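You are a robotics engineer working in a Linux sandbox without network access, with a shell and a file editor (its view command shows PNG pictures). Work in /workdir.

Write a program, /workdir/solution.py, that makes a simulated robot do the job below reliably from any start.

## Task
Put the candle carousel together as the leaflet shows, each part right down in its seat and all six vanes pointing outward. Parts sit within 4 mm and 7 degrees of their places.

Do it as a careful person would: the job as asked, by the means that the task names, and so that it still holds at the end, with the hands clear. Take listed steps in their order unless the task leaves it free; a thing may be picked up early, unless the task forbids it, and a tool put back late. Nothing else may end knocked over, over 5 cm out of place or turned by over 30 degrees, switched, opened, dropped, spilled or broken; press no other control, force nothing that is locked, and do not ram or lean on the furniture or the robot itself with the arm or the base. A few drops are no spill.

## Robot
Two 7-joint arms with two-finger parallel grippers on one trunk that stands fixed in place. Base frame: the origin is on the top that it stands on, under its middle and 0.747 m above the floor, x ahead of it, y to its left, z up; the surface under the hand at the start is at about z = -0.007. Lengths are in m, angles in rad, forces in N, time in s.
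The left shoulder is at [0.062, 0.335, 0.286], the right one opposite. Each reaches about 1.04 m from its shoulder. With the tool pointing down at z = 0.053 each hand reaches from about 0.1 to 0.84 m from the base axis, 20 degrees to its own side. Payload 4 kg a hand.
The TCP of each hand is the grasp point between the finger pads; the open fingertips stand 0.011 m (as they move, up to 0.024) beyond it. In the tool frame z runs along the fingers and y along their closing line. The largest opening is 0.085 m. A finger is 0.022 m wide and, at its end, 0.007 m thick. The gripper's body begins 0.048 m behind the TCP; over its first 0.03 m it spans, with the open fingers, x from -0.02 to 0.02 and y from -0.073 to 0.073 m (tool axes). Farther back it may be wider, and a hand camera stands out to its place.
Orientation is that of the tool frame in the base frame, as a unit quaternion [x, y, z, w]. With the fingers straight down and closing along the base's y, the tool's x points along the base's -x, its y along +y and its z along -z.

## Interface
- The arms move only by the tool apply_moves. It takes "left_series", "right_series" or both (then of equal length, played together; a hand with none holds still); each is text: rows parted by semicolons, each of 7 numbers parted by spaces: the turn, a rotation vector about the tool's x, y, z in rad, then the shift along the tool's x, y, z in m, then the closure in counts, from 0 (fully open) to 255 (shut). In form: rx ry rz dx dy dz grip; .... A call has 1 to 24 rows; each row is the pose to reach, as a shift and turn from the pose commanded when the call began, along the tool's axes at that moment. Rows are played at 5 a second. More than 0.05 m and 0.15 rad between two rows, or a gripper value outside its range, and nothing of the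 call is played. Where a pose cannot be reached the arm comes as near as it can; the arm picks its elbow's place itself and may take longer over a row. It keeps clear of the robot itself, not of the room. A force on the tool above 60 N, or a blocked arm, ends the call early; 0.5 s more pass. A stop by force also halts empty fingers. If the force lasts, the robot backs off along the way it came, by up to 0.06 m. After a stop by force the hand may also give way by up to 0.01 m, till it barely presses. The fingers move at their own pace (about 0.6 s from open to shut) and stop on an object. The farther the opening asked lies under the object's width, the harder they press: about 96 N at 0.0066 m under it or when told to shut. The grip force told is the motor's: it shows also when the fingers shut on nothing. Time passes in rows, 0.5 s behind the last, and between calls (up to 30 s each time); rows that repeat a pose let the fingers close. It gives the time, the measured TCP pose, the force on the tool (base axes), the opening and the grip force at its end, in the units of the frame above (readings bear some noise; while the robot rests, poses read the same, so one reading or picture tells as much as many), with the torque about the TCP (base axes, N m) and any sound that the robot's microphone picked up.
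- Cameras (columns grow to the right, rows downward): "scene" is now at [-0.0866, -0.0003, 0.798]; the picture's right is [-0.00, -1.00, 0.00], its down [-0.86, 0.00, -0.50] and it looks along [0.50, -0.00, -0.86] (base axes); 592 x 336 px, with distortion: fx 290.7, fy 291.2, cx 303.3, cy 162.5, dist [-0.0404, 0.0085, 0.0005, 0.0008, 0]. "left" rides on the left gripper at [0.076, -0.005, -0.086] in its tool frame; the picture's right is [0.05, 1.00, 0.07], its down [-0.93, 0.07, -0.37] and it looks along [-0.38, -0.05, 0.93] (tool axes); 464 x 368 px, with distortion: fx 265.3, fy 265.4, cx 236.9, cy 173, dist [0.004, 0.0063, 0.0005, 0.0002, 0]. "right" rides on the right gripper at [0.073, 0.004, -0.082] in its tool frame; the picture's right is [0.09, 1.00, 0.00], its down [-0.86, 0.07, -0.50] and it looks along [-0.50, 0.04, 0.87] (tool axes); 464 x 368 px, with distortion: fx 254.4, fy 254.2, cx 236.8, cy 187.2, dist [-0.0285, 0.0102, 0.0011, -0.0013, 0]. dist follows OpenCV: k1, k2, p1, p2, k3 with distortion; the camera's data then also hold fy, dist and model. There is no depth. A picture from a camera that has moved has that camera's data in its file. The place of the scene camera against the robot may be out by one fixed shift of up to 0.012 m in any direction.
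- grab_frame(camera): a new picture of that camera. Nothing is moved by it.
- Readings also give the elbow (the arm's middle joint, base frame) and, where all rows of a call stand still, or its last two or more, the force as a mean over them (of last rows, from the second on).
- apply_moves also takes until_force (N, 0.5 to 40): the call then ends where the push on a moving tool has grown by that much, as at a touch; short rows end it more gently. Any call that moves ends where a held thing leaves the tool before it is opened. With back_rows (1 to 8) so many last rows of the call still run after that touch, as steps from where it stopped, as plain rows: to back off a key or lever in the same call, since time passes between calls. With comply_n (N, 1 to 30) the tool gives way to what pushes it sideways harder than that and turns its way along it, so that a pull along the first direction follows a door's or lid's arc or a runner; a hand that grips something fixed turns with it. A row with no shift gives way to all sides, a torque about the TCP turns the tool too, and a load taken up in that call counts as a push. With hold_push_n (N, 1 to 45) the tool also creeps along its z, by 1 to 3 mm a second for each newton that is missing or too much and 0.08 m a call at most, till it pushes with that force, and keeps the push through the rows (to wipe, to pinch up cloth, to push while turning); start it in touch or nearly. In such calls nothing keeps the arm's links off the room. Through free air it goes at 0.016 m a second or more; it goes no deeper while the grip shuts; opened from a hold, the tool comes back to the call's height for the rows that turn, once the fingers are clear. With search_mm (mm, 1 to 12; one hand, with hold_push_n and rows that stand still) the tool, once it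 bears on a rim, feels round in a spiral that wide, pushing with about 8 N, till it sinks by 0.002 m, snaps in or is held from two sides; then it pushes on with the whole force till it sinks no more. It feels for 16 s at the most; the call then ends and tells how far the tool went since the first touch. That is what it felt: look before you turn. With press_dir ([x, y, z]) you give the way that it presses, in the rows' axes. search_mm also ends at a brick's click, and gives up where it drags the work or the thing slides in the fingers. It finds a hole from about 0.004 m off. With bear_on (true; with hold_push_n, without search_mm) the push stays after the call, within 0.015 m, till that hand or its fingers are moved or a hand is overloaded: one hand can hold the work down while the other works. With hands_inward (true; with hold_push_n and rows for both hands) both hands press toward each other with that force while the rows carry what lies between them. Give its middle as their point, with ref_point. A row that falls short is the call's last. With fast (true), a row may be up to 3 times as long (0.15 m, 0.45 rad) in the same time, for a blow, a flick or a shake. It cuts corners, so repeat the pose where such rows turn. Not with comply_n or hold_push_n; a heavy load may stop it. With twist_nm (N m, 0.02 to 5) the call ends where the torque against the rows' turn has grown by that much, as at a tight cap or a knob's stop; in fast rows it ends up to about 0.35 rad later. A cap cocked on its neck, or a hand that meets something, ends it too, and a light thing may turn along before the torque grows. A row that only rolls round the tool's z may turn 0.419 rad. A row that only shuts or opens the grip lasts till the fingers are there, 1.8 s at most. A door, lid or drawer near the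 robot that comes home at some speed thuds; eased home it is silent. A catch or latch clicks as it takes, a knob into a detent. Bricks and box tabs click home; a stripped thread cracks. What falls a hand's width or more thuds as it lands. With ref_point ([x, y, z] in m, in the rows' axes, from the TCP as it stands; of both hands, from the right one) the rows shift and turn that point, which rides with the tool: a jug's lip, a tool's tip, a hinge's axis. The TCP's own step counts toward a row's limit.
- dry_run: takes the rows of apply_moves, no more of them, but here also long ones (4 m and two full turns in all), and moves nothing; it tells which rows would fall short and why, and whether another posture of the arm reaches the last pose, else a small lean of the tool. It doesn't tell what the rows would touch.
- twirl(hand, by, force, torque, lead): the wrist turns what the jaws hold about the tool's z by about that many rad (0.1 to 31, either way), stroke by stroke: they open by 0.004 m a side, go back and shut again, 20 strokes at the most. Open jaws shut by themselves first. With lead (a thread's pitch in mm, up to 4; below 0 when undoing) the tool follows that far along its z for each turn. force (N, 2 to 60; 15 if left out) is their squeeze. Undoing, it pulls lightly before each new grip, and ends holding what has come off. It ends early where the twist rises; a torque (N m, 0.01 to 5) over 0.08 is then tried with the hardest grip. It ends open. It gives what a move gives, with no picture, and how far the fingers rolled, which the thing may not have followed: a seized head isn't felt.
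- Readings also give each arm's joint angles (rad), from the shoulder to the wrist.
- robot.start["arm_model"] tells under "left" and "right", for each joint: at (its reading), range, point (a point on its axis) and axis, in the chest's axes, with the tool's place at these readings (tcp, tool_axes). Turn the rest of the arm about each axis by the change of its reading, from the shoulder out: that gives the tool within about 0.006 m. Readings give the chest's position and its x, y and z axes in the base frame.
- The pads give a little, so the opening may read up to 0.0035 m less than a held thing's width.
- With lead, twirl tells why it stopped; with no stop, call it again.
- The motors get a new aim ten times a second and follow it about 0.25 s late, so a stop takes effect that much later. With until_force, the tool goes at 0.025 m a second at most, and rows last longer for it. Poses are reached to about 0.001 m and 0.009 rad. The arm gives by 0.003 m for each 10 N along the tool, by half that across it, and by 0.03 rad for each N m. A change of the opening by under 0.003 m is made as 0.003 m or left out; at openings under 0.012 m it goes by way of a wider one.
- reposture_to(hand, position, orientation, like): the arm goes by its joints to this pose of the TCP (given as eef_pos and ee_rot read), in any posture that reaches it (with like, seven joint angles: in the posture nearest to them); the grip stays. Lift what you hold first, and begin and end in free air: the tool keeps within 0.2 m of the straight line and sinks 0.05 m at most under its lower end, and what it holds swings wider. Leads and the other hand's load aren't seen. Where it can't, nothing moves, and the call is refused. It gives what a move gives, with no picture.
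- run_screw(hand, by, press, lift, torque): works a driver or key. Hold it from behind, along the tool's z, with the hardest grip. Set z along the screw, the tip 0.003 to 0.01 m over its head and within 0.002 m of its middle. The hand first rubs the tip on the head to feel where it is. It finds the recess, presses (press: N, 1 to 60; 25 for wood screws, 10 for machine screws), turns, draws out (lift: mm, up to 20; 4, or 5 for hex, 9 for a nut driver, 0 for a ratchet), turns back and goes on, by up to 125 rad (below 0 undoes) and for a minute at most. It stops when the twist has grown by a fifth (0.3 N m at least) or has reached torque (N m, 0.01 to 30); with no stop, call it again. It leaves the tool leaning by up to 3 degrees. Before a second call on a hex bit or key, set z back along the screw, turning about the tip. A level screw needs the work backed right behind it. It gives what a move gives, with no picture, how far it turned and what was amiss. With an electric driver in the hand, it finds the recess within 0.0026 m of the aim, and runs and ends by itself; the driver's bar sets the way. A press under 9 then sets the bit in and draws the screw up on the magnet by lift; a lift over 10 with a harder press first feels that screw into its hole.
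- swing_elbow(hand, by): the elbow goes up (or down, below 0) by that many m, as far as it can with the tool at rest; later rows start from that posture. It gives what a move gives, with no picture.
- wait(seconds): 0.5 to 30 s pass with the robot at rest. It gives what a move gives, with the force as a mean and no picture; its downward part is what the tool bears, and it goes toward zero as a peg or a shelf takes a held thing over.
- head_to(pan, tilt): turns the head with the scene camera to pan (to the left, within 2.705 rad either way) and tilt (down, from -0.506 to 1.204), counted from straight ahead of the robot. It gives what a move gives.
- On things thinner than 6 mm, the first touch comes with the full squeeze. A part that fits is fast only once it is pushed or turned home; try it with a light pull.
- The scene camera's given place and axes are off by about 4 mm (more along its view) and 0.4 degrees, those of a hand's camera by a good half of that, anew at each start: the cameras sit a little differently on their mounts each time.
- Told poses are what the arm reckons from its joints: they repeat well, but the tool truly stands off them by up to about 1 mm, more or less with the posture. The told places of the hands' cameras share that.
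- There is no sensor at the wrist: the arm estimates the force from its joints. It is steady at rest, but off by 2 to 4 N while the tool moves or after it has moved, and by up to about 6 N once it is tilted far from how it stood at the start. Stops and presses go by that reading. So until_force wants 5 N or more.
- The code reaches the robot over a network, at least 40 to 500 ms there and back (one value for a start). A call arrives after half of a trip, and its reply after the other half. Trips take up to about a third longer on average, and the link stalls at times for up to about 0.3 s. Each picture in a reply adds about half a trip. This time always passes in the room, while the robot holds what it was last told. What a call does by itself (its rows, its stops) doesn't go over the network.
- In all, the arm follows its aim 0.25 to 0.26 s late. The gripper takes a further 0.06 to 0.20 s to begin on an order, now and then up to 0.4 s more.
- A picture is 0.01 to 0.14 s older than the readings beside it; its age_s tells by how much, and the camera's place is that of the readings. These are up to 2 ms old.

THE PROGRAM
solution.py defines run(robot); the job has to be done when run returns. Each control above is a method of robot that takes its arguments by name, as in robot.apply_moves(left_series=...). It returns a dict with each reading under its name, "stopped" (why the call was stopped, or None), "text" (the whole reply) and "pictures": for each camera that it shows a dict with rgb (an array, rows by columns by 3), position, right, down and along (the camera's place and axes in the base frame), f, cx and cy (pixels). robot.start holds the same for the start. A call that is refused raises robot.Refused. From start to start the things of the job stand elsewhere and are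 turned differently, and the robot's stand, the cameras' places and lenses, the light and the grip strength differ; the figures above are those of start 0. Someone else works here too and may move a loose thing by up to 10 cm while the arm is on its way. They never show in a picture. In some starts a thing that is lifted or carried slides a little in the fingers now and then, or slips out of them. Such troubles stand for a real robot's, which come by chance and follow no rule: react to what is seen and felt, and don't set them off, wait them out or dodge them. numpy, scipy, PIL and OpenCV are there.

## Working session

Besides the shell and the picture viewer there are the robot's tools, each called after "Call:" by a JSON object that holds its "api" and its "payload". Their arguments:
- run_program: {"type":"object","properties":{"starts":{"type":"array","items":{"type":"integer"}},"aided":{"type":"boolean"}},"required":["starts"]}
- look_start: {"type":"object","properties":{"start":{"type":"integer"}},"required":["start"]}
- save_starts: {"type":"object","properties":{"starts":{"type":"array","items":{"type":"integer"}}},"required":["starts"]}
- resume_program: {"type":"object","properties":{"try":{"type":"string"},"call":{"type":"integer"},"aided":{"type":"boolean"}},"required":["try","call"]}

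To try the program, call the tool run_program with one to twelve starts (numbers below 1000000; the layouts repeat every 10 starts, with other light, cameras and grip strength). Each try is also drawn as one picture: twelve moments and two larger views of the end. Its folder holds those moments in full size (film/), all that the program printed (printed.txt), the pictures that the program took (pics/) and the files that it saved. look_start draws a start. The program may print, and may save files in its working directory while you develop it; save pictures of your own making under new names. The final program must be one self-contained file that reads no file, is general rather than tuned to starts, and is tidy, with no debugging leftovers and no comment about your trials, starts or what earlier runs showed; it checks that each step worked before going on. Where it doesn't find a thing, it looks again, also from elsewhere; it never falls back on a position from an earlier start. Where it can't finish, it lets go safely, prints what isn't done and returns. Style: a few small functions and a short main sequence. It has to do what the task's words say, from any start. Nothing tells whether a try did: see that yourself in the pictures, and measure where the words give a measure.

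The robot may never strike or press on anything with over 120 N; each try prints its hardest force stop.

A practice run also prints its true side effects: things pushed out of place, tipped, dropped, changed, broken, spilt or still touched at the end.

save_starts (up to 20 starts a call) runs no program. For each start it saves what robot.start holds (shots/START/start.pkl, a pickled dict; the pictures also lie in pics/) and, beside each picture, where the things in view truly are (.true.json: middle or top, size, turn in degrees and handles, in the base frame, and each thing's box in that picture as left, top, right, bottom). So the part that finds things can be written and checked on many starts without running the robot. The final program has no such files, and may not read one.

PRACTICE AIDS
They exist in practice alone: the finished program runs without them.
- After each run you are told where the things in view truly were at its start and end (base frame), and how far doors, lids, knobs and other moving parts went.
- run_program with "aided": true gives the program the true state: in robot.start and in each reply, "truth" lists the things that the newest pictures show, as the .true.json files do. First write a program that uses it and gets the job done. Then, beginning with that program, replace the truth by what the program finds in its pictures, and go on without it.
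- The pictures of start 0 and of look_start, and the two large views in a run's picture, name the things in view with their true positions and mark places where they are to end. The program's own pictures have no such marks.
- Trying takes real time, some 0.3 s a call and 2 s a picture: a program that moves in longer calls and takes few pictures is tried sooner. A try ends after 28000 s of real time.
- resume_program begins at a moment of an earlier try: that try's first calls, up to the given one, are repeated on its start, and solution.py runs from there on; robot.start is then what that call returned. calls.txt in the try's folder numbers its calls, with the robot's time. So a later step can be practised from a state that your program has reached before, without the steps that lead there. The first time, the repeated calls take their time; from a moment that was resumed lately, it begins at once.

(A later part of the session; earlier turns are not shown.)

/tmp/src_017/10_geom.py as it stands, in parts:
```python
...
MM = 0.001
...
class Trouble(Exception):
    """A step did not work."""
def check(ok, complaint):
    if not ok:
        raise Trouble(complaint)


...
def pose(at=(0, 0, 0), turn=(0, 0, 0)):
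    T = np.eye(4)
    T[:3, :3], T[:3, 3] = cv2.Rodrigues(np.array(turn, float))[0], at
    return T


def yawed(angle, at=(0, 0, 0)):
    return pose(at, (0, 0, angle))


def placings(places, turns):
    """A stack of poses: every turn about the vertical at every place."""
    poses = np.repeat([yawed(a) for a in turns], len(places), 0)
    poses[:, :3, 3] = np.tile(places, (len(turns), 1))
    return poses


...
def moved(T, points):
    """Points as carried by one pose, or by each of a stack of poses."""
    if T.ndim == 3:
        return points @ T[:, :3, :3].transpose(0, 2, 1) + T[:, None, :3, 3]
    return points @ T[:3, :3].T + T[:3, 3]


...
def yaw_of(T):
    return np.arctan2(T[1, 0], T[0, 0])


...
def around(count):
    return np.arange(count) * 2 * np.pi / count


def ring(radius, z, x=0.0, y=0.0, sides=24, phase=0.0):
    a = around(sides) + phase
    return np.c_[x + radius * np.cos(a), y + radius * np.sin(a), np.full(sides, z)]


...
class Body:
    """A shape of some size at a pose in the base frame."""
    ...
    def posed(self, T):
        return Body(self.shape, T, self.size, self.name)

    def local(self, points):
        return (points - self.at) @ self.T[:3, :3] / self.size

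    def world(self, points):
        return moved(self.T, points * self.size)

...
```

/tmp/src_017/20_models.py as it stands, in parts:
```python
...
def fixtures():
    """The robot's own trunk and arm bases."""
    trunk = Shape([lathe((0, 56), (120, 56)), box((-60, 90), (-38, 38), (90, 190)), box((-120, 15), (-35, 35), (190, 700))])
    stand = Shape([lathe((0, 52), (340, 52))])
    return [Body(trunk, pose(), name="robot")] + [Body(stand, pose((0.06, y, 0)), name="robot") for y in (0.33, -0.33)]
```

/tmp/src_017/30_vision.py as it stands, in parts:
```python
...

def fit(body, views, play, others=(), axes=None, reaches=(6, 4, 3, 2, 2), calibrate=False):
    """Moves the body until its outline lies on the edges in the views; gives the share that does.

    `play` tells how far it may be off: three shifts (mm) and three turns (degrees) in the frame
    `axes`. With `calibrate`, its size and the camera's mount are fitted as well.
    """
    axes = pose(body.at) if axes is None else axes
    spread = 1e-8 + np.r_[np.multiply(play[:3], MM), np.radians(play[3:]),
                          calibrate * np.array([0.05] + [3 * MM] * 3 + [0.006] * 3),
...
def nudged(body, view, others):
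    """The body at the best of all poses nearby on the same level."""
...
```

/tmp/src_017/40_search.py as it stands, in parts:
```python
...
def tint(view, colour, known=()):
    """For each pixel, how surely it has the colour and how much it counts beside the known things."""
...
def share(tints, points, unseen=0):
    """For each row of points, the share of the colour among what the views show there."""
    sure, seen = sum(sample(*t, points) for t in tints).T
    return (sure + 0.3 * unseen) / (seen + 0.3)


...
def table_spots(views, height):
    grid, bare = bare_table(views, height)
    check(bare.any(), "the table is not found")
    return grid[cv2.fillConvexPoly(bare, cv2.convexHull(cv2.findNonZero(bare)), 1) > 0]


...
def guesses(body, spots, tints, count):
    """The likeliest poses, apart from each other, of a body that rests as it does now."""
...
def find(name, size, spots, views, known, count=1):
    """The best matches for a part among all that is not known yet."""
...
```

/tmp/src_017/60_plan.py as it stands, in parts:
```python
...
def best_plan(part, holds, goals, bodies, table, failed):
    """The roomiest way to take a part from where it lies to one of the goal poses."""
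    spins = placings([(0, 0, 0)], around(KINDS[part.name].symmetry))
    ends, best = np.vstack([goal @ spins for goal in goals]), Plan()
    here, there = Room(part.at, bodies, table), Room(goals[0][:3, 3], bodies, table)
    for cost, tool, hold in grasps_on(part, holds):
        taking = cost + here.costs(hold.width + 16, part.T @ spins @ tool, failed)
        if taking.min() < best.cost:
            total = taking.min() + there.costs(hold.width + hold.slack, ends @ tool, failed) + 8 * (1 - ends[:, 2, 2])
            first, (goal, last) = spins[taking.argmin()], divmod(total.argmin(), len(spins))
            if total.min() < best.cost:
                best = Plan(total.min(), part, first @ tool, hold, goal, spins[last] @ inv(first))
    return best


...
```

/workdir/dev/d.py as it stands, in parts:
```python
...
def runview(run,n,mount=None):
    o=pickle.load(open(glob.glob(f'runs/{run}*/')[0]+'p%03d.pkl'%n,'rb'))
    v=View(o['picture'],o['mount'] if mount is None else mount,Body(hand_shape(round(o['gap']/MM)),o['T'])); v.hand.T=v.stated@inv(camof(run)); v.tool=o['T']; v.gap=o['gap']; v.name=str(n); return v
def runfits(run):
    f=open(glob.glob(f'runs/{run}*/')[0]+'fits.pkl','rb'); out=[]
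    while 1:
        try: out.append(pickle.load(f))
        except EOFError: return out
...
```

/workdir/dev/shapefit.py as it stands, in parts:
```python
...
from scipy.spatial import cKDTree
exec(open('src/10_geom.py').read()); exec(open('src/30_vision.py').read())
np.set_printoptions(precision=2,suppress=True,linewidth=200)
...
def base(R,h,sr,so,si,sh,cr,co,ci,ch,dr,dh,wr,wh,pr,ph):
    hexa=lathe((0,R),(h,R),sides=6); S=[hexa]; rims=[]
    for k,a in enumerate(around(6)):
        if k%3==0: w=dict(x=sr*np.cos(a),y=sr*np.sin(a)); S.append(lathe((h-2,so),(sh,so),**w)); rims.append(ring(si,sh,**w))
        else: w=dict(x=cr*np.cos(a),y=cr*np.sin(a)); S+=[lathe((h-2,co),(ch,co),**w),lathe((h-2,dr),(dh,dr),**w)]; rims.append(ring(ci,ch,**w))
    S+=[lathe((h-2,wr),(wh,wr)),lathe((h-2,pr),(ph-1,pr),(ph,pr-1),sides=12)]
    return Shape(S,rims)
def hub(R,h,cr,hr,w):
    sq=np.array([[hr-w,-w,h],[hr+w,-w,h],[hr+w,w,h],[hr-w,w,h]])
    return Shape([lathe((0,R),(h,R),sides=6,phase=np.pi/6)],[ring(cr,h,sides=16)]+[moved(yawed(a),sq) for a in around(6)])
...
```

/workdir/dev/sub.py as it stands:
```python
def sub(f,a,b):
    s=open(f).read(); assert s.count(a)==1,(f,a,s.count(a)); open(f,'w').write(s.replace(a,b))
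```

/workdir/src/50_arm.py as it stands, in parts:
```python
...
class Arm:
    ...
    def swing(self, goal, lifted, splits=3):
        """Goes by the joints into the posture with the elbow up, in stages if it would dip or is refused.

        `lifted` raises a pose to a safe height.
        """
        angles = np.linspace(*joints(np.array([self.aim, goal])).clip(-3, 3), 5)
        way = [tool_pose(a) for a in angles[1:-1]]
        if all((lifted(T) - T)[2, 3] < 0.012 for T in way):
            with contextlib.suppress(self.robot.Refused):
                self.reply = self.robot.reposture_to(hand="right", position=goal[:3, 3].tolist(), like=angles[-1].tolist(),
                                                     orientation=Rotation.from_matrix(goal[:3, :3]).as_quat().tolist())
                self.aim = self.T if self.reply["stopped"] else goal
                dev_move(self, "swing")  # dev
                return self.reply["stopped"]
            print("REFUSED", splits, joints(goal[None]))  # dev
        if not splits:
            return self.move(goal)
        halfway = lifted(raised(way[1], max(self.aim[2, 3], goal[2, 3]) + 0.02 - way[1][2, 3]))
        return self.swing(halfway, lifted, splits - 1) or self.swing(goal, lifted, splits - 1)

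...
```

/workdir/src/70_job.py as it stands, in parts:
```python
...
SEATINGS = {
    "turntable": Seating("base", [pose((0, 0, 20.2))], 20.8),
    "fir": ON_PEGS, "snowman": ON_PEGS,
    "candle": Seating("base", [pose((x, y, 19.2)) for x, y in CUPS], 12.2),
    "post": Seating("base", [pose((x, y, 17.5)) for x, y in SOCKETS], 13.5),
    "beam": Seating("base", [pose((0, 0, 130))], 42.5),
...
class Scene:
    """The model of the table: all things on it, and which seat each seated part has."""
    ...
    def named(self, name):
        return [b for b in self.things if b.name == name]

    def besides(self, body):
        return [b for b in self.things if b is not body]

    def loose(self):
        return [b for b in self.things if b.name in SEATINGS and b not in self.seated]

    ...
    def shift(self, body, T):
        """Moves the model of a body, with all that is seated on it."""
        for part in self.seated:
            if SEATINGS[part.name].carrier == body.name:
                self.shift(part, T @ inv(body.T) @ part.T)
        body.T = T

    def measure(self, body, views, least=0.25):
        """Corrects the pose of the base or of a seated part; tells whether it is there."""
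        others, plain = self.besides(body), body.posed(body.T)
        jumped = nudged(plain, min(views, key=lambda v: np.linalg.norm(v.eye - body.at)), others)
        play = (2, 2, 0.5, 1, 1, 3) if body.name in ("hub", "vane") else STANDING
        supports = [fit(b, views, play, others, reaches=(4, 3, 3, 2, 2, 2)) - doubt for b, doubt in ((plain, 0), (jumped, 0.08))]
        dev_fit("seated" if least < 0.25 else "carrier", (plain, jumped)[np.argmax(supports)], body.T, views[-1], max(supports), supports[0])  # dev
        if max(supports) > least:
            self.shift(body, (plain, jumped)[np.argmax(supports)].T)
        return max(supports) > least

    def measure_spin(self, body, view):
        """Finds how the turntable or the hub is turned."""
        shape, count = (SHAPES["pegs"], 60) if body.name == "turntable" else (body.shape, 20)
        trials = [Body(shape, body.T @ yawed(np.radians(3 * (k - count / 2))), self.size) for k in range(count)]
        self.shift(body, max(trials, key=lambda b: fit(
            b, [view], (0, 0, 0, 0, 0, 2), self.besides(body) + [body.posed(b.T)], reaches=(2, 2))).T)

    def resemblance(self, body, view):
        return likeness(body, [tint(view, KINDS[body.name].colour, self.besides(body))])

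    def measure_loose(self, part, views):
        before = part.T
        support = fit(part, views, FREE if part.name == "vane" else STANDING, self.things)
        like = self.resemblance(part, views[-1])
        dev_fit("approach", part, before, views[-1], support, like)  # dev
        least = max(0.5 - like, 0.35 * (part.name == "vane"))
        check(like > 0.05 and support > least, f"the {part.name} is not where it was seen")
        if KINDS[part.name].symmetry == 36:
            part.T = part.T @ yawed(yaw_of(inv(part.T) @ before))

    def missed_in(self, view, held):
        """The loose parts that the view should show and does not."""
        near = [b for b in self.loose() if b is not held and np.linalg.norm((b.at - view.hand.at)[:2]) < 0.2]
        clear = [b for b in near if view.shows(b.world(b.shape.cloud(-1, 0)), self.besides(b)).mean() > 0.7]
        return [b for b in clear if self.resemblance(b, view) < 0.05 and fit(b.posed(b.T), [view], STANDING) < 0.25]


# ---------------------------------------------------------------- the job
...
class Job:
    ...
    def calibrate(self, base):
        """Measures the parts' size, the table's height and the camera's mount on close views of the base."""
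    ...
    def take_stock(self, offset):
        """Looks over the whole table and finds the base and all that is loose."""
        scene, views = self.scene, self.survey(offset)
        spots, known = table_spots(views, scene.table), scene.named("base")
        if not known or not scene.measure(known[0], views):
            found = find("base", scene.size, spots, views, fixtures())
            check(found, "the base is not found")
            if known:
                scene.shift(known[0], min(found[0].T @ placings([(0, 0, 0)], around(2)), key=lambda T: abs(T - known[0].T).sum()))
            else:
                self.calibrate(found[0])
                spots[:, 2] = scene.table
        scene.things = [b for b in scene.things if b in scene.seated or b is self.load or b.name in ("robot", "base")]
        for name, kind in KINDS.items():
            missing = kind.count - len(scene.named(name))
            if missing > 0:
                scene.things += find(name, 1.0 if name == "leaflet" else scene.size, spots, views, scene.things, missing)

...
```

```bash
cd /workdir && cat > dev/odd.py <<'E'
import glob,re,sys,numpy as np
for pat in sys.argv[1:]:
  for f in sorted(glob.glob(f'runs/{pat}*/printed.txt')):
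    q=None
    for l in open(f):
        m=re.match(r'\s+mv t=(\d+) (\[[^\]]*\]).* gap \S+ \[([^\]]*)\] ?(.*)',l)
        if not m: continue
        n=np.array(m[3].split(),float); t=int(m[1])
        if q is not None and t>40 and (abs(n[2])>0.8>abs(q[2]) or 'swing' in l and (t-t0>11 or abs(n[2])>0.35)): print(f[5:17],t,t-t0,m[2],q,n,m[4][:10])
        q,t0=n,t
E
python dev/odd.py 013 016 017 | cut -c1-150
```

```text
013_start100 48 16 [ 344. -169.  215.] [ 1.  -0.6 -0.   2.2  0.   1.  -0. ] [ 0.9  0.4  0.   1.9  0.4  1.3 -2.4] swing  
013_start100 119 12 [142. -63. 211.] [ 0.1  0.3 -0.   1.9 -0.4  1.2  2.4] [ 1.2  0.1 -0.1  2.1  0.   0.9 -1.5] swing  
013_start100 619 12 [ 514. -436.  233.] [ 0.5  0.1  0.   2.   0.   1.  -0. ] [-0.3  0.4 -0.   1.5  0.   1.2  2.9] swing  
013_start100 652 18 [ 393. -196.  253.] [-0.5  0.7 -0.3  1.1  0.   1.7  2.8] [ 0.5  0.2  0.1  1.8 -0.   1.1 -3. ] swing  
013_start100 696 19 [ 705. -205.  245.] [ 0.1  0.2 -0.2  1.8  0.   1.2 -3.1] [ 0.2  1.  -0.   0.5  0.   1.7  2.6] swing  
013_start100 853 13 [ 321. -133.  274.] [-0.2  0.8 -0.   0.9 -0.2  1.9  2.6] [ 0.6  0.1 -0.   1.9  0.   1.2 -1.8] swing  
013_start100 887 14 [ 573. -312.  248.] [ 0.7  0.1  0.   1.9 -0.   1.1 -1.8] [ 0.   0.5 -0.   1.3  0.   1.3  2.4] swing  
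013_start100 918 16 [ 362. -141.  271.] [-0.1  0.8 -0.1  0.9 -0.2  1.8  2.5] [ 0.6  0.2  0.   1.8 -0.   1.2 -2.7] swing  
013_start102 47 16 [ 338. -169.  214.] [ 0.9 -0.5 -0.   2.  -0.1  1.2  0.1] [ 0.9  0.4  0.   1.9  0.4  1.3 -2.5] swing  
013_start102 117 12 [141. -65. 211.] [ 0.1  0.3 -0.   1.9 -0.4  1.2  2.4] [ 1.2  0.1 -0.1  2.1  0.   0.9 -1.7] swing  
013_start102 212 26 [ 54.  86. 228.] [ 0.9 -0.5 -0.   2.  -0.1  1.2  0.1] [ 1.6  0.3 -0.   1.7  0.   1.1  0.6] swing  
013_start102 671 16 [ 379. -151.  276.] [ 0.3  0.7 -0.   1.2  0.4  0.8  2.2] [ 0.5  0.2  0.   1.8 -0.   1.2 -3. ] swing  
013_start102 712 18 [ 509. -431.  250.] [ 0.4  0.2  0.   1.7 -0.   1.2 -2.9] [-0.3  0.4 -0.1  1.5  0.   1.2  2.9] swing  
013_start102 897 13 [ 324. -141.  269.] [ 0.   0.5 -0.   1.3 -0.   1.4  2.4] [ 0.7  0.1  0.1  1.9 -0.   1.2 -1.7] swing  
013_start54/ 49 15 [453. -49. 215.] [ 1.  -0.5  0.   2.1  0.1  1.1 -0.1] [ 0.9  0.7  0.   1.3  0.4  1.5 -2.3] swing  
013_start54/ 229 14 [280. 172. 223.] [ 0.6  0.5 -0.   1.4  0.   1.2  0.8] [ 1.2  0.6  0.   1.2 -0.   1.3 -2.8] swing  
013_start54/ 294 12 [430. 192. 222.] [ 0.6  0.4  0.   1.6 -0.   1.1 -2.4] [ 0.9  0.9 -0.   0.7  0.   1.5  0. ] swing  
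013_start54/ 709 12 [431. -25. 257.] [ 0.1  0.8 -0.1  0.9  0.   1.5  2.3] [ 0.7  0.4  0.   1.4 -0.   1.3 -1.6] swing  
013_start54/ 740 14 [ 609. -280.  243.] [ 0.7  0.5  0.   1.5 -0.   1.2 -1.6] [ 0.1  0.6 -0.   1.2  0.   1.3  2.4] swing  
013_start55/ 47 16 [ 337. -160.  214.] [ 1.1 -0.5 -0.   2.1  0.2  1.1 -0.3] [ 0.9  0.4  0.   1.9  0.4  1.3 -2.5] swing  
013_start55/ 117 12 [134. -59. 213.] [ 0.1  0.3 -0.   1.9 -0.4  1.2  2.4] [ 1.2  0.1 -0.1  2.1  0.   1.  -1.4] swing  
013_start55/ 383 33 [128.  80. 232.] [ 1.1 -0.5 -0.   2.1  0.2  1.1 -0.3] [ 1.4  0.3  0.   1.7 -0.   1.1 -2.6] swing  
013_start55/ 411 13 [ 329. -197.  243.] [ 1.5  0.4  0.   1.6  0.1  1.3 -2.7] [ 0.4  0.1 -0.   2.   0.   1.1  1.5] swing  
013_start56/ 48 14 [ 412. -211.  215.] [ 0.9 -0.5 -0.   2.1 -0.   1.2  0. ] [ 0.7  0.4  0.   1.8  0.5  1.2 -2.3] swing  
013_start56/ 714 15 [ 431. -184.  254.] [ 0.   0.7 -0.   1.  -0.   1.5  2.3] [ 0.4  0.3  0.1  1.7 -0.   1.2 -2.5] swing  
013_start56/ 745 16 [ 606. -350.  243.] [ 0.4  0.3  0.   1.7 -0.   1.1 -2.5] [-0.1  0.6 -0.   1.2  0.   1.3  2.4] swing  
013_start56/ 772 12 [ 397. -174.  267.] [-0.2  0.9 -0.   0.7 -0.2  1.9  2.5] [ 0.4  0.2  0.   1.8  0.   1.2 -1.6] swing  
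013_start56/ 807 13 [ 711. -232.  243.] [ 0.4  0.2 -0.   1.8  0.   1.1 -1.6] [ 0.1  1.  -0.   0.5  0.   1.7  2.2] swing  
013_start58/ 46 15 [ 405. -109.  214.] [ 1.  -0.5  0.   2.1  0.   1.  -0.2] [ 0.9  0.5  0.   1.6  0.4  1.4 -2.4] swing  
013_start58/ 183 12 [383. -70. 237.] [ 1.   0.5 -0.1  1.9 -1.2  0.8  2.1] [ 0.7  0.3  0.   1.7 -0.   1.1 -1.8] swing  
013_start58/ 218 12 [241. 110. 225.] [ 0.7  0.3  0.   1.7  0.   1.1 -1.8] [ 1.2  0.5 -0.   1.5  0.   1.2  1.5] swing  
013_start58/ 579 20 [541. -22. 225.] [ 1.  -0.5  0.   2.1  0.   1.  -0.2] [ 0.6  0.7  0.   1.1  0.   1.3 -0.6] swing  
013_start58/ 693 12 [388. -81. 263.] [ 0.1  0.9 -0.   0.5 -0.   1.7  2.2] [ 0.7  0.3  0.   1.7 -0.   1.2 -1.7] swing  
013_start58/ 720 13 [ 659. -260.  246.] [ 0.6  0.3  0.   1.7 -0.   1.1 -1.7] [ 0.1  0.8 -0.1  0.9  0.   1.5  2.3] swing  
013_start58/ 788 15 [421. -80. 266.] [ 0.   0.7 -0.1  1.  -0.   1.5  2.3] [ 0.6  0.3  0.   1.6 -0.   1.2 -2.7] swing  
013_start58/ 819 17 [ 555. -387.  250.] [ 0.6  0.4  0.   1.6 -0.   1.2 -2.7] [-0.1  0.5 -0.   1.4  0.   1.3  2.5] swing  
016_start54/ 51 15 [453. -49. 214.] [ 1.  -0.5  0.   2.1  0.1  1.1 -0.1] [ 0.9  0.7  0.   1.3  0.4  1.5 -2.3] swing  
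016_start54/ 711 16 [463. -23. 262.] [ 0.1  0.8 -0.1  0.9  0.   1.5  2.3] [ 0.7  0.5  0.   1.3 -0.   1.3 -2.7] swing  
016_start54/ 745 18 [ 582. -327.  247.] [ 0.7  0.5  0.   1.4 -0.   1.3 -2.7] [-0.   0.6 -0.   1.3  0.   1.3  2.5] swing  
016_start54/ 881 12 [430. -26. 263.] [ 0.2  0.9 -0.1  0.5  0.   1.7  2.2] [ 0.7  0.4  0.   1.4 -0.   1.3 -1.6] swing  
016_start54/ 1146 5 [271. 213. 255.] [ 0.5  0.8 -0.   1.2  0.9  1.   1.8] [ 0.1  0.9 -1.3  2.1 -0.6 -0.3  1.4]   
016_start54/ 1202 16 [279. 244. 246.] [ 0.9 -0.7 -0.   2.2  0.1  1.2 -0.1] [ 1.2  0.8 -0.   0.9  0.   1.5  2.1] swing  
016_start54/ 1363 14 [ 662. -373.  246.] [ 1.3 -0.7  0.   2.2  0.1  1.2 -0.2] [-0.1  0.8  0.   0.9 -0.   1.5  0.2] swing  
016_start55/ 46 15 [ 337. -163.  214.] [ 1.1 -0.5 -0.   2.1  0.2  1.1 -0.3] [ 0.9  0.4  0.   1.9  0.4  1.3 -2.5] swing  
016_start55/ 119 12 [140. -62. 210.] [ 0.1  0.3 -0.   1.9 -0.4  1.2  2.4] [ 1.2  0.1 -0.1  2.1  0.   0.9 -1.5] swing  
016_start55/ 227 32 [ 70.  89. 226.] [ 1.1 -0.5 -0.   2.1  0.2  1.1 -0.3] [ 1.5  0.3 -0.1  1.7  0.   1.1  2.2] swing  
016_start55/ 293 27 [ 51.  87. 226.] [ 1.3 -0.5 -0.   2.1  0.2  1.  -0.2] [ 1.5  0.3 -0.1  1.7  0.   1.1  0.6] swing  
016_start55/ 839 15 [ 358. -143.  263.] [ 0.1  0.7 -0.1  0.9  0.   1.5  2.3] [ 0.6  0.2  0.1  1.8 -0.   1.1 -2.7] swing  
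016_start55/ 869 16 [ 602. -263.  250.] [ 0.6  0.2  0.   1.9 -0.   1.1 -2.7] [ 0.1  0.6 -0.1  1.2  0.   1.3  2.3] swing  
016_start55/ 937 13 [ 321. -133.  277.] [-0.2  0.8 -0.1  0.9 -0.2  2.   2.6] [ 0.6  0.1 -0.1  1.9  0.   1.2 -1.7] swing  
016_start55/ 969 13 [ 575. -312.  250.] [ 0.7  0.1  0.   1.9 -0.   1.1 -1.7] [ 0.   0.5 -0.   1.3  0.   1.3  2.4] swing  
016_start64/ 44 16 [449. -46. 215.] [ 0.8 -0.5  0.   2.1 -0.1  1.1  0.2] [ 0.9  0.7  0.   1.3  0.4  1.5 -2.3] swing  
016_start64/ 581 12 [432. -25. 262.] [ 0.1  0.7 -0.1  0.9  0.   1.5  2.3] [ 0.7  0.4  0.   1.4 -0.   1.3 -1.7] swing  
016_start64/ 607 14 [ 608. -279.  243.] [ 0.7  0.5  0.   1.5 -0.   1.2 -1.7] [ 0.1  0.6 -0.   1.2  0.   1.3  2.4] swing  
016_start64/ 762 5 [284. 155. 258.] [ 0.1  0.8 -0.   1.1 -0.   0.5  1.5] [ 0.2  0.4 -0.9  2.1  0.1  0.   1.9]   
016_start64/ 772 1 [281. 134. 247.] [ 0.6  0.9 -0.4  2.3  0.2 -0.7  2.1] [ 0.2  0.4 -1.   2.2  0.3 -0.   1.7]   
016_start64/ 812 15 [284. 184. 246.] [ 0.8 -0.5  0.   2.1 -0.1  1.1  0.2] [ 1.1  0.6 -0.1  1.1  0.   1.4  2. ] swing  
016_start64/ 828 2 [461. -29. 283.] [ 1.3  1.  -0.   0.5  0.3  2.   1.9] [ 0.1  0.8 -1.2  1.3  0.7  1.6  3.1]   
016_start64/ 846 18 [460. -28. 266.] [ 0.1  0.8 -1.2  1.3  0.7  1.6  3.1] [ 0.6  0.3  0.   1.7 -0.3  0.8 -2.4] swing  
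016_start74/ 46 15 [450. -46. 214.] [ 1.2 -0.5  0.   2.1  0.2  1.1 -0.3] [ 0.9  0.7  0.   1.3  0.4  1.5 -2.3] swing  
016_start74/ 259 26 [277. 169. 223.] [ 1.2 -0.5  0.   2.1  0.2  1.1 -0.3] [1.2 0.6 0.  1.3 0.  1.3 0.1] swing  
016_start74/ 672 15 [464. -22. 258.] [ 0.1  0.8 -0.   0.9  0.   1.5  2.3] [ 0.6  0.5 -0.   1.3  0.   1.3 -2.7] swing  
016_start74/ 702 17 [ 609. -279.  246.] [ 0.7  0.5  0.   1.4 -0.   1.3 -2.7] [ 0.1  0.6 -0.1  1.2  0.   1.3  2.4] swing  
016_start74/ 725 12 [432. -25. 262.] [ 0.   0.6 -0.   1.1 -0.   1.4  2.4] [ 0.7  0.4  0.   1.4 -0.   1.3 -1.6] swing  
016_start74/ 752 14 [ 583. -328.  246.] [ 0.7  0.5  0.   1.5 -0.   1.2 -1.7] [-0.   0.6 -0.   1.3  0.   1.3  2.5] swing  
016_start74/ 882 4 [283. 156. 254.] [ 0.1  0.8 -0.1  1.1  0.1  0.6  1.4] [ 0.3  0.4 -0.9  2.1  0.2  0.   1.8]   
016_start74/ 893 3 [281. 134. 244.] [ 0.6  0.9 -0.4  2.3  0.2 -0.7  2. ] [ 0.2  0.4 -0.9  2.2  0.3 -0.   1.7]   
016_start74/ 934 16 [281. 169. 244.] [ 1.2 -0.5  0.   2.1  0.2  1.1 -0.3] [ 1.2  0.6  0.   1.2 -0.   1.3  2.1] swing  
017_start100 46 14 [ 393. -156.  215.] [ 0.9 -0.5  0.   2.1 -0.   1.1 -0. ] [ 0.8  0.4  0.   1.7  0.4  1.3 -2.4] swing  
017_start100 657 15 [ 404. -129.  256.] [-0.1  0.6 -0.1  1.1  0.   1.4  2.4] [ 0.6  0.3  0.1  1.7 -0.   1.2 -2.5] swing  
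017_start100 688 17 [ 536. -425.  239.] [ 0.5  0.3  0.   1.7 -0.   1.1 -2.5] [-0.2  0.5 -0.   1.5  0.   1.2  2.5] swing  
017_start100 765 13 [ 367. -121.  264.] [-0.3  0.9 -0.   0.7 -0.3  2.   2.6] [ 0.6  0.2  0.1  1.8 -0.   1.2 -1.5] swing  
017_start100 797 14 [ 498. -461.  237.] [ 0.6  0.2  0.   1.8  0.   1.1 -1.5] [-0.3  0.4 -0.1  1.6  0.   1.2  2.6] swing  
017_start101 45 14 [416. -51. 214.] [ 0.9 -0.5 -0.   2.1 -0.   1.1 -0. ] [ 0.9  0.6  0.   1.4  0.3  1.5 -2.4] swing  
017_start101 258 12 [327. 243. 230.] [ 0.7  0.3  0.   1.7 -0.   1.1 -2.6] [ 1.1  0.9 -0.   0.8  0.   1.5 -0. ] swing  
017_start101 402 13 [362. 150. 230.] [ 0.5  0.3  0.   1.8 -0.   1.1 -1.1] [ 1.   0.7 -0.1  1.1  0.   1.3  2.8] swing  
017_start101 675 15 [427. -22. 264.] [ 0.1  0.7 -0.1  1.   0.   1.5  2.2] [ 0.7  0.4  0.   1.4 -0.   1.3 -2.6] swing  
017_start101 705 16 [ 589. -296.  252.] [ 0.7  0.4  0.   1.5 -0.   1.2 -2.6] [ 0.1  0.6 -0.   1.3 -0.   1.3  2.3] swing  
017_start101 842 12 [ 691. -158.  252.] [ 0.7  0.4  0.   1.6 -0.   1.2 -1.5] [ 0.3  0.9 -0.   0.5  0.   1.7  2.1] swing  
017_start102 46 15 [385. -99. 214.] [ 1.  -0.6 -0.   2.1  0.   1.   0. ] [ 0.9  0.5  0.   1.6  0.4  1.4 -2.4] swing  
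017_start102 705 12 [363. -70. 267.] [-0.2  1.  -0.5  0.6  0.   2.   2.2] [ 0.7  0.3 -0.   1.7  0.   1.2 -1.6] swing  
017_start102 735 13 [ 627. -258.  241.] [ 0.7  0.3 -0.   1.7  0.   1.1 -1.6] [ 0.1  0.7 -0.   1.1  0.   1.4  2.2] swing  
017_start102 786 14 [ 699. -360.  241.] [0.5 0.3 0.  1.7 0.  1.1 1.7] [-0.   0.9  0.1  0.7 -0.   1.6 -2.5] swing  
017_start103 46 14 [388. -77. 214.] [ 1.  -0.5 -0.   2.1  0.1  1.1 -0. ] [ 0.9  0.6  0.   1.5  0.4  1.4 -2.4] swing  
017_start103 117 12 [ 103. -106.  216.] [ 0.3  0.5 -0.   1.7 -0.5  1.2  2.2] [ 1.3 -0.1 -0.   2.2 -0.   1.  -1.6] swing  
017_start103 202 28 [384. -87. 313.] [ 1.  -0.5 -0.   2.1  0.1  1.1 -0. ] [ 0.7  0.2  0.   1.6 -0.   1.3 -2.2] swing  
017_start103 260 24 [384. -87. 312.] [ 1.2 -0.4 -0.   2.   0.1  1.1 -0. ] [ 0.7  0.2  0.   1.6 -0.   1.3 -2.2] swing  
017_start103 320 26 [384. -88. 318.] [ 0.9 -0.6  0.   2.1  0.1  1.2 -0.1] [ 0.6  0.2  0.   1.6 -0.   1.4 -2.2] swing  
017_start103 816 13 [364. -53. 270.] [-0.1  0.5 -0.   1.4 -0.   1.3  2.4] [ 0.8  0.3  0.   1.6 -0.   1.2 -1.7] swing  
017_start103 843 13 [ 597. -295.  252.] [ 0.8  0.3  0.   1.7 -0.   1.2 -1.7] [ 0.1  0.6 -0.   1.2  0.   1.3  2.3] swing  
017_start103 904 17 [ 664. -223.  252.] [ 1.  -0.5 -0.   2.1  0.1  1.1 -0. ] [ 0.2  0.8 -0.   0.8  0.   1.5  2.2] swing  
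017_start103 1053 16 [399. -44. 285.] [-0.1  0.8 -0.   0.8 -0.2  1.8  2.4] [ 0.7  0.3  0.   1.5 -0.   1.3 -2.7] swing  
017_start104 43 14 [449. -49. 215.] [ 0.9 -0.5 -0.   2.1 -0.   1.1  0. ] [ 0.9  0.7  0.   1.3  0.4  1.5 -2.3] swing  
017_start104 246 22 [278. 170. 222.] [ 1.  -0.5  0.   2.1 -0.   1.1  0. ] [ 1.1  0.6 -0.   1.3  0.   1.3  0.1] swing  
017_start104 646 15 [464. -23. 256.] [ 0.1  0.7 -0.1  0.9  0.   1.5  2.3] [ 0.7  0.5  0.   1.3  0.   1.3 -2.7] swing  
017_start104 674 16 [ 583. -327.  245.] [ 0.7  0.5  0.   1.4 -0.   1.3 -2.7] [ 0.   0.6  0.   1.3 -0.   1.3  2.5] swing  
017_start104 787 12 [432. -23. 259.] [ 0.2  0.9 -0.1  0.5  0.   1.7  2.2] [ 0.7  0.4  0.   1.4 -0.   1.3 -1.7] swing  
017_start104 904 14 [289. 129. 243.] [ 1.  -0.5  0.   2.1  0.   1.1  0. ] [ 1.1  0.5 -0.   1.3  0.   1.3  2. ] swing  
017_start104 916 12 [290. 142. 246.] [ 1.1  0.5 -0.   1.3  0.   1.3  2. ] [-2.  -1.  -3.   0.6 -0.   2.   2. ] swing  
017_start105 48 15 [ 340. -169.  215.] [ 0.9 -0.5 -0.   2.1 -0.1  1.2  0.1] [ 0.9  0.4  0.   1.9  0.4  1.3 -2.5] swing  
017_start105 123 13 [139. -64. 211.] [ 0.1  0.3 -0.   1.9 -0.4  1.2  2.4] [ 1.2  0.1 -0.1  2.1  0.   0.9 -1.7] swing  
017_start105 632 12 [ 508. -425.  234.] [ 0.5  0.1 -0.   2.   0.   1.  -0. ] [-0.2  0.4 -0.   1.6  0.   1.2  2.9] swing  
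017_start105 746 14 [ 636. -222.  248.] [ 0.6  0.1 -0.   1.9 -0.   1.1 -1.7] [ 0.2  0.7 -0.   1.   0.   1.4  2.3] swing  
017_start105 909 16 [ 361. -137.  274.] [-0.1  0.8 -0.   0.9 -0.2  1.8  2.5] [ 0.6  0.2  0.1  1.8 -0.   1.2 -2.7] swing  
017_start106 44 13 [ 410. -209.  214.] [ 0.9 -0.5 -0.   2.1 -0.1  1.1  0. ] [ 0.7  0.4  0.   1.8  0.4  1.2 -2.3] swing  
017_start106 161 27 [ 189. -162.  209.] [ 0.9 -0.5 -0.   2.1 -0.1  1.1 -0. ] [ 0.9 -0.1 -0.   2.3 -0.   0.9  0.2] swing  
017_start106 735 15 [ 436. -184.  260.] [-0.1  0.8 -0.1  0.7 -0.1  1.7  2.4] [ 0.4  0.3  0.   1.7 -0.   1.2 -2.6] swing  
017_start106 768 17 [ 608. -354.  243.] [ 0.4  0.3  0.   1.7  0.   1.1 -2.6] [-0.1  0.6 -0.   1.2  0.   1.3  2.4] swing  
017_start106 796 13 [ 398. -173.  269.] [-0.3  1.  -0.3  0.5 -0.1  2.1  2.4] [ 0.5  0.2  0.   1.8 -0.   1.2 -1.6] swing  
017_start106 826 13 [ 712. -235.  242.] [ 0.4  0.2  0.   1.8  0.   1.1 -1.6] [ 0.1  1.  -0.1  0.5  0.   1.7  2.2] swing  
017_start107 47 15 [ 381. -149.  214.] [ 1.  -0.5 -0.   2.1  0.1  1.  -0. ] [ 0.9  0.4  0.   1.7  0.4  1.3 -2.4] swing  
017_start107 721 16 [ 394. -122.  259.] [-0.1  0.6 -0.   1.2 -0.   1.4  2.5] [ 0.6  0.2  0.   1.7 -0.   1.2 -2.6] swing  
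017_start107 752 16 [ 565. -399.  243.] [ 0.6  0.3  0.   1.8 -0.   1.1 -2.6] [-0.1  0.5  0.   1.4 -0.   1.3  2.5] swing  
017_start107 782 14 [ 357. -115.  270.] [-0.3  1.  -0.   0.6 -0.2  2.1  2.6] [ 0.7  0.2  0.   1.8 -0.   1.2 -1.6] swing  
017_start107 815 14 [ 529. -438.  243.] [ 0.6  0.2  0.   1.8  0.   1.1 -1.6] [-0.2  0.5 -0.   1.5  0.   1.2  2.6] swing  
017_start108 49 15 [ 405. -104.  214.] [ 0.9 -0.5  0.   2.1 -0.1  1.1  0.2] [ 0.9  0.5  0.   1.6  0.4  1.4 -2.4] swing  
017_start108 218 30 [207.  69. 388.] [ 0.9 -0.5  0.   2.1 -0.1  1.1  0.2] [ 1.1  0.1 -0.1  1.5 -0.   1.3 -1.3] swing  
017_start108 255 12 [387. -71. 236.] [ 1.4  0.4  0.1  1.7 -0.5  0.6 -2.4] [ 0.6  0.3 -0.1  1.7  0.   1.1  1. ] swing  
017_start108 791 16 [421. -83. 263.] [ 0.1  0.8 -0.   0.8  0.   1.6  2.3] [ 0.6  0.3  0.   1.6 -0.   1.2 -2.7] swing  
017_start108 824 17 [ 622. -299.  248.] [ 0.6  0.4  0.   1.6 -0.   1.2 -2.7] [ 0.   0.7 -0.   1.1  0.   1.4  2.3] swing  
017_start108 898 14 [384. -74. 274.] [-0.3  0.9 -0.   0.7 -0.2  2.   2.6] [ 0.7  0.3  0.   1.6 -0.   1.2 -1.7] swing  
017_start108 931 14 [ 585. -339.  248.] [ 0.6  0.3 -0.   1.7  0.   1.2 -1.8] [-0.   0.6 -0.   1.3  0.   1.3  2.4] swing  
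017_start109 42 14 [ 428. -119.  214.] [ 0.9 -0.5 -0.   2.1 -0.1  1.1  0.2] [ 0.8  0.6  0.   1.5  0.4  1.4 -2.3] swing  
017_start109 252 13 [289.  55. 226.] [ 0.5  0.3  0.   1.8 -0.   1.1 -2.8] [ 1.   0.4 -0.   1.6  0.   1.1  0.1] swing  
017_start109 628 16 [441. -92. 265.] [-0.   0.6  0.   1.2 -0.   1.4  2.3] [ 0.6  0.4  0.   1.5 -0.   1.2 -2.5] swing  
017_start109 659 16 [ 548. -370.  248.] [ 0.6  0.4  0.   1.6 -0.   1.2 -2.5] [-0.1  0.5 -0.   1.4  0.   1.2  2.3] swing  
017_start114 46 14 [444. -43. 214.] [ 0.9 -0.5  0.   2.1 -0.   1.2  0.2] [ 0.9  0.7  0.   1.3  0.4  1.5 -2.3] swing  
017_start114 581 26 [323.  43. 221.] [ 0.9 -0.5  0.   2.1 -0.   1.2  0.2] [ 0.9  0.4 -0.   1.6  0.   1.1  0. ] swing  
017_start114 853 19 [ 608. -279.  239.] [ 0.9 -0.5 -0.   2.1 -0.   1.2  0.2] [ 0.1  0.6 -0.   1.2  0.   1.3  2.3] swing  
017_start114 879 13 [437. -19. 256.] [ 0.   0.6 -0.1  1.1  0.   1.4  2.4] [ 0.7  0.5  0.   1.4 -0.   1.3 -1.9] swing  
017_start114 909 14 [ 574. -320.  243.] [ 0.7  0.5  0.   1.4 -0.   1.2 -1.9] [-0.   0.5 -0.   1.3  0.   1.3  2.4] swing  
017_start114 1150 4 [280. 154. 302.] [ 0.8  0.3 -0.2  2.1 -1.7  0.3 -2.6] [ 0.   0.4 -1.3  2.  -2.4 -0.2 -1.9]   
017_start114 1192 16 [283. 205. 243.] [ 1.1 -0.4 -0.   2.  -0.   1.1  0.2] [ 1.2  0.7 -0.   1.1  0.   1.4  1.9] swing  
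017_start114 1451 17 [ 456. -180.  244.] [ 1.1 -0.4  0.   2.  -0.   1.1  0.2] [ 0.4  0.3  0.   1.7 -0.   1.1 -2.4] swing  
017_start114 1468 2 [ 454. -181.  259.] [ 1.1  0.7  0.6  2.2  0.1  0.2 -2.8] [ 1.4  0.3  0.9  1.9  0.2  0.8 -2.7]   
017_start114 1516 15 [369.  58. 266.] [ 0.7 -0.6  0.   2.1 -0.   1.2  0.2] [ 0.9  0.5  0.   1.4 -0.   1.3 -2.7] swing  
017_start114 1562 15 [370.  64. 262.] [ 1.  -0.6  0.   2.1 -0.   1.3  0.3] [ 0.9  0.5 -0.   1.4 -0.   1.3 -2.7] swing  
017_start114 1608 14 [369.  56. 282.] [ 1.  -0.4 -0.   2.  -0.   1.1  0.2] [ 0.9  0.5  0.   1.3 -0.   1.3 -2.7] swing  
017_start114 1654 14 [368.  56. 282.] [ 0.9 -0.5 -0.   2.1 -0.   1.2  0.2] [ 0.9  0.5  0.   1.3 -0.   1.3 -2.7] swing  
017_start114 1700 15 [369.  57. 281.] [ 1.1 -0.4 -0.   2.  -0.   1.1  0.2] [ 0.9  0.5  0.   1.3 -0.   1.3 -2.7] swing  
017_start114 1744 14 [370.  59. 270.] [ 0.7 -0.6  0.   2.1 -0.   1.2  0.2] [ 0.9  0.5  0.   1.4 -0.   1.3 -2.7] swing  
017_start114 1790 14 [370.  59. 266.] [ 1.  -0.6  0.   2.1 -0.   1.3  0.3] [ 0.9  0.5  0.   1.4 -0.   1.3 -2.7] swing  
017_start114 1835 14 [370.  61. 261.] [ 1.  -0.3 -0.   2.  -0.   1.1  0.2] [ 0.9  0.5  0.   1.4 -0.   1.3 -2.7] swing  
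017_start114 1880 14 [369.  59. 265.] [ 0.9 -0.5 -0.   2.1 -0.   1.2  0.2] [ 0.9  0.5  0.   1.4 -0.   1.3 -2.7] swing  
017_start115 42 14 [ 341. -168.  215.] [ 1.1 -0.5 -0.   2.1  0.1  1.1 -0.1] [ 0.9  0.4  0.   1.9  0.4  1.3 -2.4] swing  
017_start115 108 12 [140. -64. 210.] [ 0.1  0.3 -0.   1.9 -0.4  1.2  2.4] [ 1.2  0.1 -0.1  2.1  0.   0.9 -1.6] swing  
017_start115 510 21 [208.  72. 227.] [ 1.  -0.5 -0.   2.1  0.1  1.1 -0.1] [ 1.2  0.4 -0.   1.7  0.   1.1 -0.1] swing  
```

```bash
cd /workdir && export OMP_NUM_THREADS=1 OPENBLAS_NUM_THREADS=1; sed -i 's/(t-t0>11 or abs(n\[2\])>0.35)/abs(n[2])>0.6/' dev/odd.py; python - <<'E'
exec(open('dev/sub.py').read())
sub('src/50_arm.py','''        if all((lifted(T) - T)[2, 3] < 0.012 for T in way):''','''        if abs(angles[-1, 5]) < 1.95 and all((lifted(T) - T)[2, 3] < 0.012 for T in way):''')
f='src/70_job.py'
sub(f,'''        for part in self.seated:
            if SEATINGS[part.name].carrier == body.name:
                self.shift(part, T @ inv(body.T) @ part.T)
        body.T = T
''','''        for part in self.riders(body):
            self.shift(part, T @ inv(body.T) @ part.T)
        body.T = T

    def settle(self, body, poses, views, play, reaches):
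        """Fits a body from each of the poses; keeps the one where it and what is seated on it match best."""
        trials = []
        for T in poses:
            self.shift(body, T)
            trial = body.posed(T)
            fit(trial, views, play, self.besides(body), reaches=reaches)
            self.shift(body, trial.T)
            trials.append((sum(fit(b, views, [0] * 6, self.things, reaches=[2]) for b in [body] + self.riders(body)), body.T))
        print("settle", body.name, np.round([t[0] for t in trials], 1))  # dev
        self.shift(body, max(trials, key=lambda t: t[0])[1])
''')
sub(f,'''    def loose(self):''','''    def riders(self, body):
        return [b for b in self.seated if SEATINGS[b.name].carrier == body.name]

    def loose(self):''')
E
cat > /tmp/a.py <<'E'
exec(open('dev/d.py').read())
dev_fit=lambda *a:print(a[0],a[1].name,a[4:])
np.set_printoptions(precision=2,suppress=True,linewidth=200)
run='017_start114'; F=runfits(run); s=Scene()
f=[f for f in F if f[2]=='base' and f[0]<190][-1]; base=Body(SHAPES['base'],f[3],f[4],'base'); s.things.append(base); s.size=base.size; s.table=base.at[2]
for f in F:
    if f[1]=='seated' and f[0]<190: b=Body(SHAPES[f[2]],f[3],f[4],f[2]); s.things.append(b); s.seated[b]=0
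print([b.name for b in s.seated]); hub=s.named('hub')[0]
V=[runview(run,n) for n in range(184,191)]; s.measure(base,V); s.measure(hub,V); T0=base.T; H0=hub.T
print(np.degrees([yaw_of(base.T),yaw_of(hub.T)]))
for first in (194,201,211):
    s.shift(base,T0); s.shift(hub,H0)
    V=[runview(run,n) for n in range(first,first+7)]; t=time.time()
    s.measure(base,V)
    found=find('base',s.size,table_spots(V,s.table),V,fixtures()); print(time.time()-t)
    s.settle(base,placings([(*found[0].at[:2],s.table)],yaw_of(base.T)+np.radians(range(-90,90,10))),V,(6,6,0,0,0,5),(8,6,4,3,2))
    print(base.at/MM,np.degrees(yaw_of(base.T)),time.time()-t); s.measure(base,V)
    s.settle(hub,hub.T@placings([(0,0,0)],around(36)),V,(1,1,0,0,0,4),(3,2,2))
    print(hub.at/MM,np.degrees(yaw_of(hub.T)),time.time()-t); s.measure(base,V)
E
python /tmp/a.py
```

```text
['turntable', 'fir', 'snowman', 'candle', 'candle', 'candle', 'candle', 'post', 'post', 'beam', 'hub', 'vane', 'vane', 'vane', 'vane', 'vane']
carrier base (np.float64(0.4867362358366708), np.float64(0.4867362358366708))
carrier hub (np.float64(0.4982568822772052), np.float64(0.4982568822772052))
[153.61 169.47]
carrier base (np.float64(0.07084831444554303), np.float64(0.07084831444554303))
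found base [368.  28.  -7.][0.41 0.16]0
6.760162830352783
settle base [1.6 1.1 1.  0.7 0.9 1.2 1.6 1.  0.9 0.7 0.7 1.3 2.2 1.2 0.9 0.8 0.9 1.1]
[363.16  32.58  -7.25] -178.5563865588602 17.35792827606201
carrier base (np.float64(0.4202402642392283), np.float64(0.4202402642392283))
settle hub [0.7 0.7 2.  1.3 0.6 0.6 0.6 0.6 1.9 0.8 0.6 0.6 0.6 0.6 2.1 0.8 0.6 0.6 0.6 0.6 1.8 0.7 0.7 0.6 0.6 0.6 1.9 0.8 0.6 0.6 0.7 0.7 1.7 0.9 0.6 0.6]
[361.92  32.1  144.89] -22.393414246379884 24.46073889732361
carrier base (np.float64(0.481338473446354), np.float64(0.481338473446354))
carrier base (np.float64(0.0663562740527746), np.float64(0.0663562740527746))
found base
8.518709421157837Traceback (most recent call last):
  File "/tmp/a.py", line 16, in <module>
    s.settle(base,placings([(*found[0].at[:2],s.table)],yaw_of(base.T)+np.radians(range(-90,90,10))),V,(6,6,0,0,0,5),(8,6,4,3,2))
                              ~~~~~^^^
IndexError: list index out of range
```

```bash
cd /workdir && export OMP_NUM_THREADS=1 OPENBLAS_NUM_THREADS=1; python - <<'E'
exec(open('dev/sub.py').read())
f='src/70_job.py'
s=open(f).read()
a=s.index('    def settle(self'); b=s.index('    def measure(self')
s=s[:a]+s[b:]
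a=s.index('    def measure_spin(self'); b=s.index('    def resemblance(self')
s=s[:a]+'''    def measure_spin(self, body, view):
        """Finds how the turntable or the hub is turned, and which of the hub's holes have the vanes."""
        shape, count = (SHAPES["pegs"], 60) if body.name == "turntable" else (body.shape, 20)
        trials = [Body(shape, body.T @ yawed(np.radians(3 * (k - count / 2))), self.size) for k in range(count)]
        self.shift(body, max(trials, key=lambda b: fit(
            b, [view], (0, 0, 0, 0, 0, 2), self.besides(body) + [body.posed(b.T)], reaches=(2, 2))).T)
        if self.riders(body):
            vanes = np.vstack([body.local(b.world(b.shape.marks)) for b in self.riders(body)])
            poses = body.T @ spins(6)
            self.shift(body, poses[share([tint(view, "pale")], moved(poses, vanes)).argmax()])

    def trace_base(self, base, spots, views):
        """Finds the base again after it was moved, with all that is seated on it."""
        check(spots.any(), "the base is not found")
        start, trials = base.T, []
        rough = next(guesses(base.posed(pose()), spots, [tint(v, "wood") for v in views], 1), start)
        for turn in np.radians(range(-90, 90, 10)):
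            self.shift(base, yawed(yaw_of(start) + turn, rough[:3, 3]))
            trial = base.posed(base.T)
            trials.append((fit(trial, views, (6, 6, 0, 0, 0, 5), self.besides(base), reaches=(12, 9, 6, 4, 3, 2)), trial.T))
        print("trace", rough[:3, 3], np.round([t[0] for t in trials], 2))  # dev
        self.shift(base, max(trials, key=lambda t: t[0])[1])
        if not self.measure(base, views, least=0.3):
            self.shift(base, start)
            raise Trouble("the base is not found")

'''+s[b:]
s=s.replace('''        check(spots.any(), "the base is not found")\n''','')
open(f,'w').write(s)
sub(f,'''        spots, known = table_spots(views, scene.table), scene.named("base")
        if not known or not scene.measure(known[0], views):
            found = find("base", scene.size, spots, views, fixtures())
            check(found, "the base is not found")
            if known:
                scene.shift(known[0], min(found[0].T @ placings([(0, 0, 0)], around(2)), key=lambda T: abs(T - known[0].T).sum()))
            else:
                self.calibrate(found[0])
                spots[:, 2] = scene.table
''','''        spots = table_spots(views, scene.table)
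        if not scene.named("base"):
            found = find("base", scene.size, spots, views, fixtures())
            check(found, "the base is not found")
            self.calibrate(found[0])
            spots[:, 2] = scene.table
        elif not scene.measure(scene.named("base")[0], views, least=0.3):
            scene.trace_base(scene.named("base")[0], spots, views)
        for hub in set(scene.named("hub")) & set(scene.seated):
            scene.measure_spin(hub, nearest(views, hub))
''')
sub(f,'''nudged(plain, min(views, key=lambda v: np.linalg.norm(v.eye - body.at)), others)''','''nudged(plain, nearest(views, body), others)''')
sub('src/30_vision.py','''def fit(body''','''def nearest(views, body):
    return min(views, key=lambda view: np.linalg.norm(view.eye - body.at))


def fit(body''')
sub('src/10_geom.py','''def ring(''','''def spins(count):
    return placings([(0, 0, 0)], around(count))


def ring(''')
f='src/60_plan.py'
s=open(f).read()
s=s.replace('spins = placings([(0, 0, 0)], around(KINDS[part.name].symmetry))','turns = spins(KINDS[part.name].symmetry)').replace('@ spins','@ turns').replace('spins[','turns[').replace('len(spins)','len(turns)')
open(f,'w').write(s)
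E
grep -n "turns\|spins" src/60_plan.py
cat > /tmp/b.py <<'E'
exec(open('/tmp/a.py').read().split('for first in')[0])
for first in (184,194,201,211,222,230,238):
    s.shift(base,T0); s.shift(hub,H0)
    V=[runview(run,n) for n in range(first,first+7)]; t=time.time()
    if not s.measure(base,V,0.3): s.trace_base(base,table_spots(V,s.table),V)
    s.measure_spin(hub,nearest(V,hub))
    print(first,base.at/MM,np.degrees([yaw_of(base.T),yaw_of(hub.T)]),time.time()-t)
E
python /tmp/b.py | sed 's/np.float64//g' | cut -c1-170
```

```text
74:    turns = spins(KINDS[part.name].symmetry)
75:    ends, best = np.vstack([goal @ turns for goal in goals]), Plan()
78:        taking = cost + here.costs(hold.width + 16, part.T @ turns @ tool, failed)
81:            first, (goal, last) = turns[taking.argmin()], divmod(total.argmin(), len(turns))
83:                best = Plan(total.min(), part, first @ tool, hold, goal, turns[last] @ inv(first))
['turntable', 'fir', 'snowman', 'candle', 'candle', 'candle', 'candle', 'post', 'post', 'beam', 'hub', 'vane', 'vane', 'vane', 'vane', 'vane']
carrier base ((0.4867362358366708), (0.4867362358366708))
carrier hub ((0.4982568822772052), (0.4982568822772052))
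[153.61 169.47]
carrier base ((0.4890114626563426), (0.4890114626563426))
184 [446.4  -47.56  -7.99] [153.61 169.29] 1.2749567031860352
carrier base ((0.07084831444554303), (0.07084831444554303))
trace [ 0.36  0.03 -0.01] [0.33 0.17 0.16 0.14 0.14 0.24 0.33 0.18 0.15 0.14 0.13 0.3  0.42 0.19 0.17 0.15 0.13 0.26]
carrier base ((0.4192366611469065), (0.4192366611469065))
194 [362.39  33.1   -8.03] [-179.4  -141.21] 10.445523023605347
carrier base ((0.0663562740527746), (0.0663562740527746))
trace [ 0.37  0.02 -0.01] [0.18 0.17 0.14 0.12 0.14 0.17 0.18 0.16 0.15 0.12 0.14 0.17 0.19 0.18 0.14 0.12 0.13 0.18]
carrier base ((0.3040379586153151), (0.20391347042612107))
201 [361.96  33.    -8.05] [-179.47 -140.29] 10.584782123565674
carrier base ((0.06997788667546949), (0.06997788667546949))
trace [ 0.36  0.03 -0.01] [0.32 0.16 0.16 0.14 0.14 0.23 0.32 0.16 0.15 0.13 0.15 0.28 0.4  0.18 0.16 0.14 0.16 0.24]
carrier base ((0.43647250273671157), (0.43647250273671157))
211 [362.15  32.65  -7.79] [-179.31 -139.98] 10.588984727859497
carrier base ((0.049420915961756975), (0.049420915961756975))
trace [ 0.39  0.04 -0.01] [0.13 0.11 0.1  0.11 0.13 0.11 0.13 0.1  0.1  0.11 0.14 0.13 0.13 0.11 0.09 0.11 0.13 0.12]
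carrier base ((0.13189337248307664), (0.13189337248307664))Traceback (most recent call last):
  File "/tmp/b.py", line 5, in <module>
    if not s.measure(base,V,0.3): s.trace_base(base,table_spots(V,s.table),V)
                                  ~~~~~~~~~~~~^^^^^^^^^^^^^^^^^^^^^^^^^^^^^^^
  File "src/70_job.py", line 89, in trace_base
    raise Trouble("the base is not found")
Trouble: the base is not found
```

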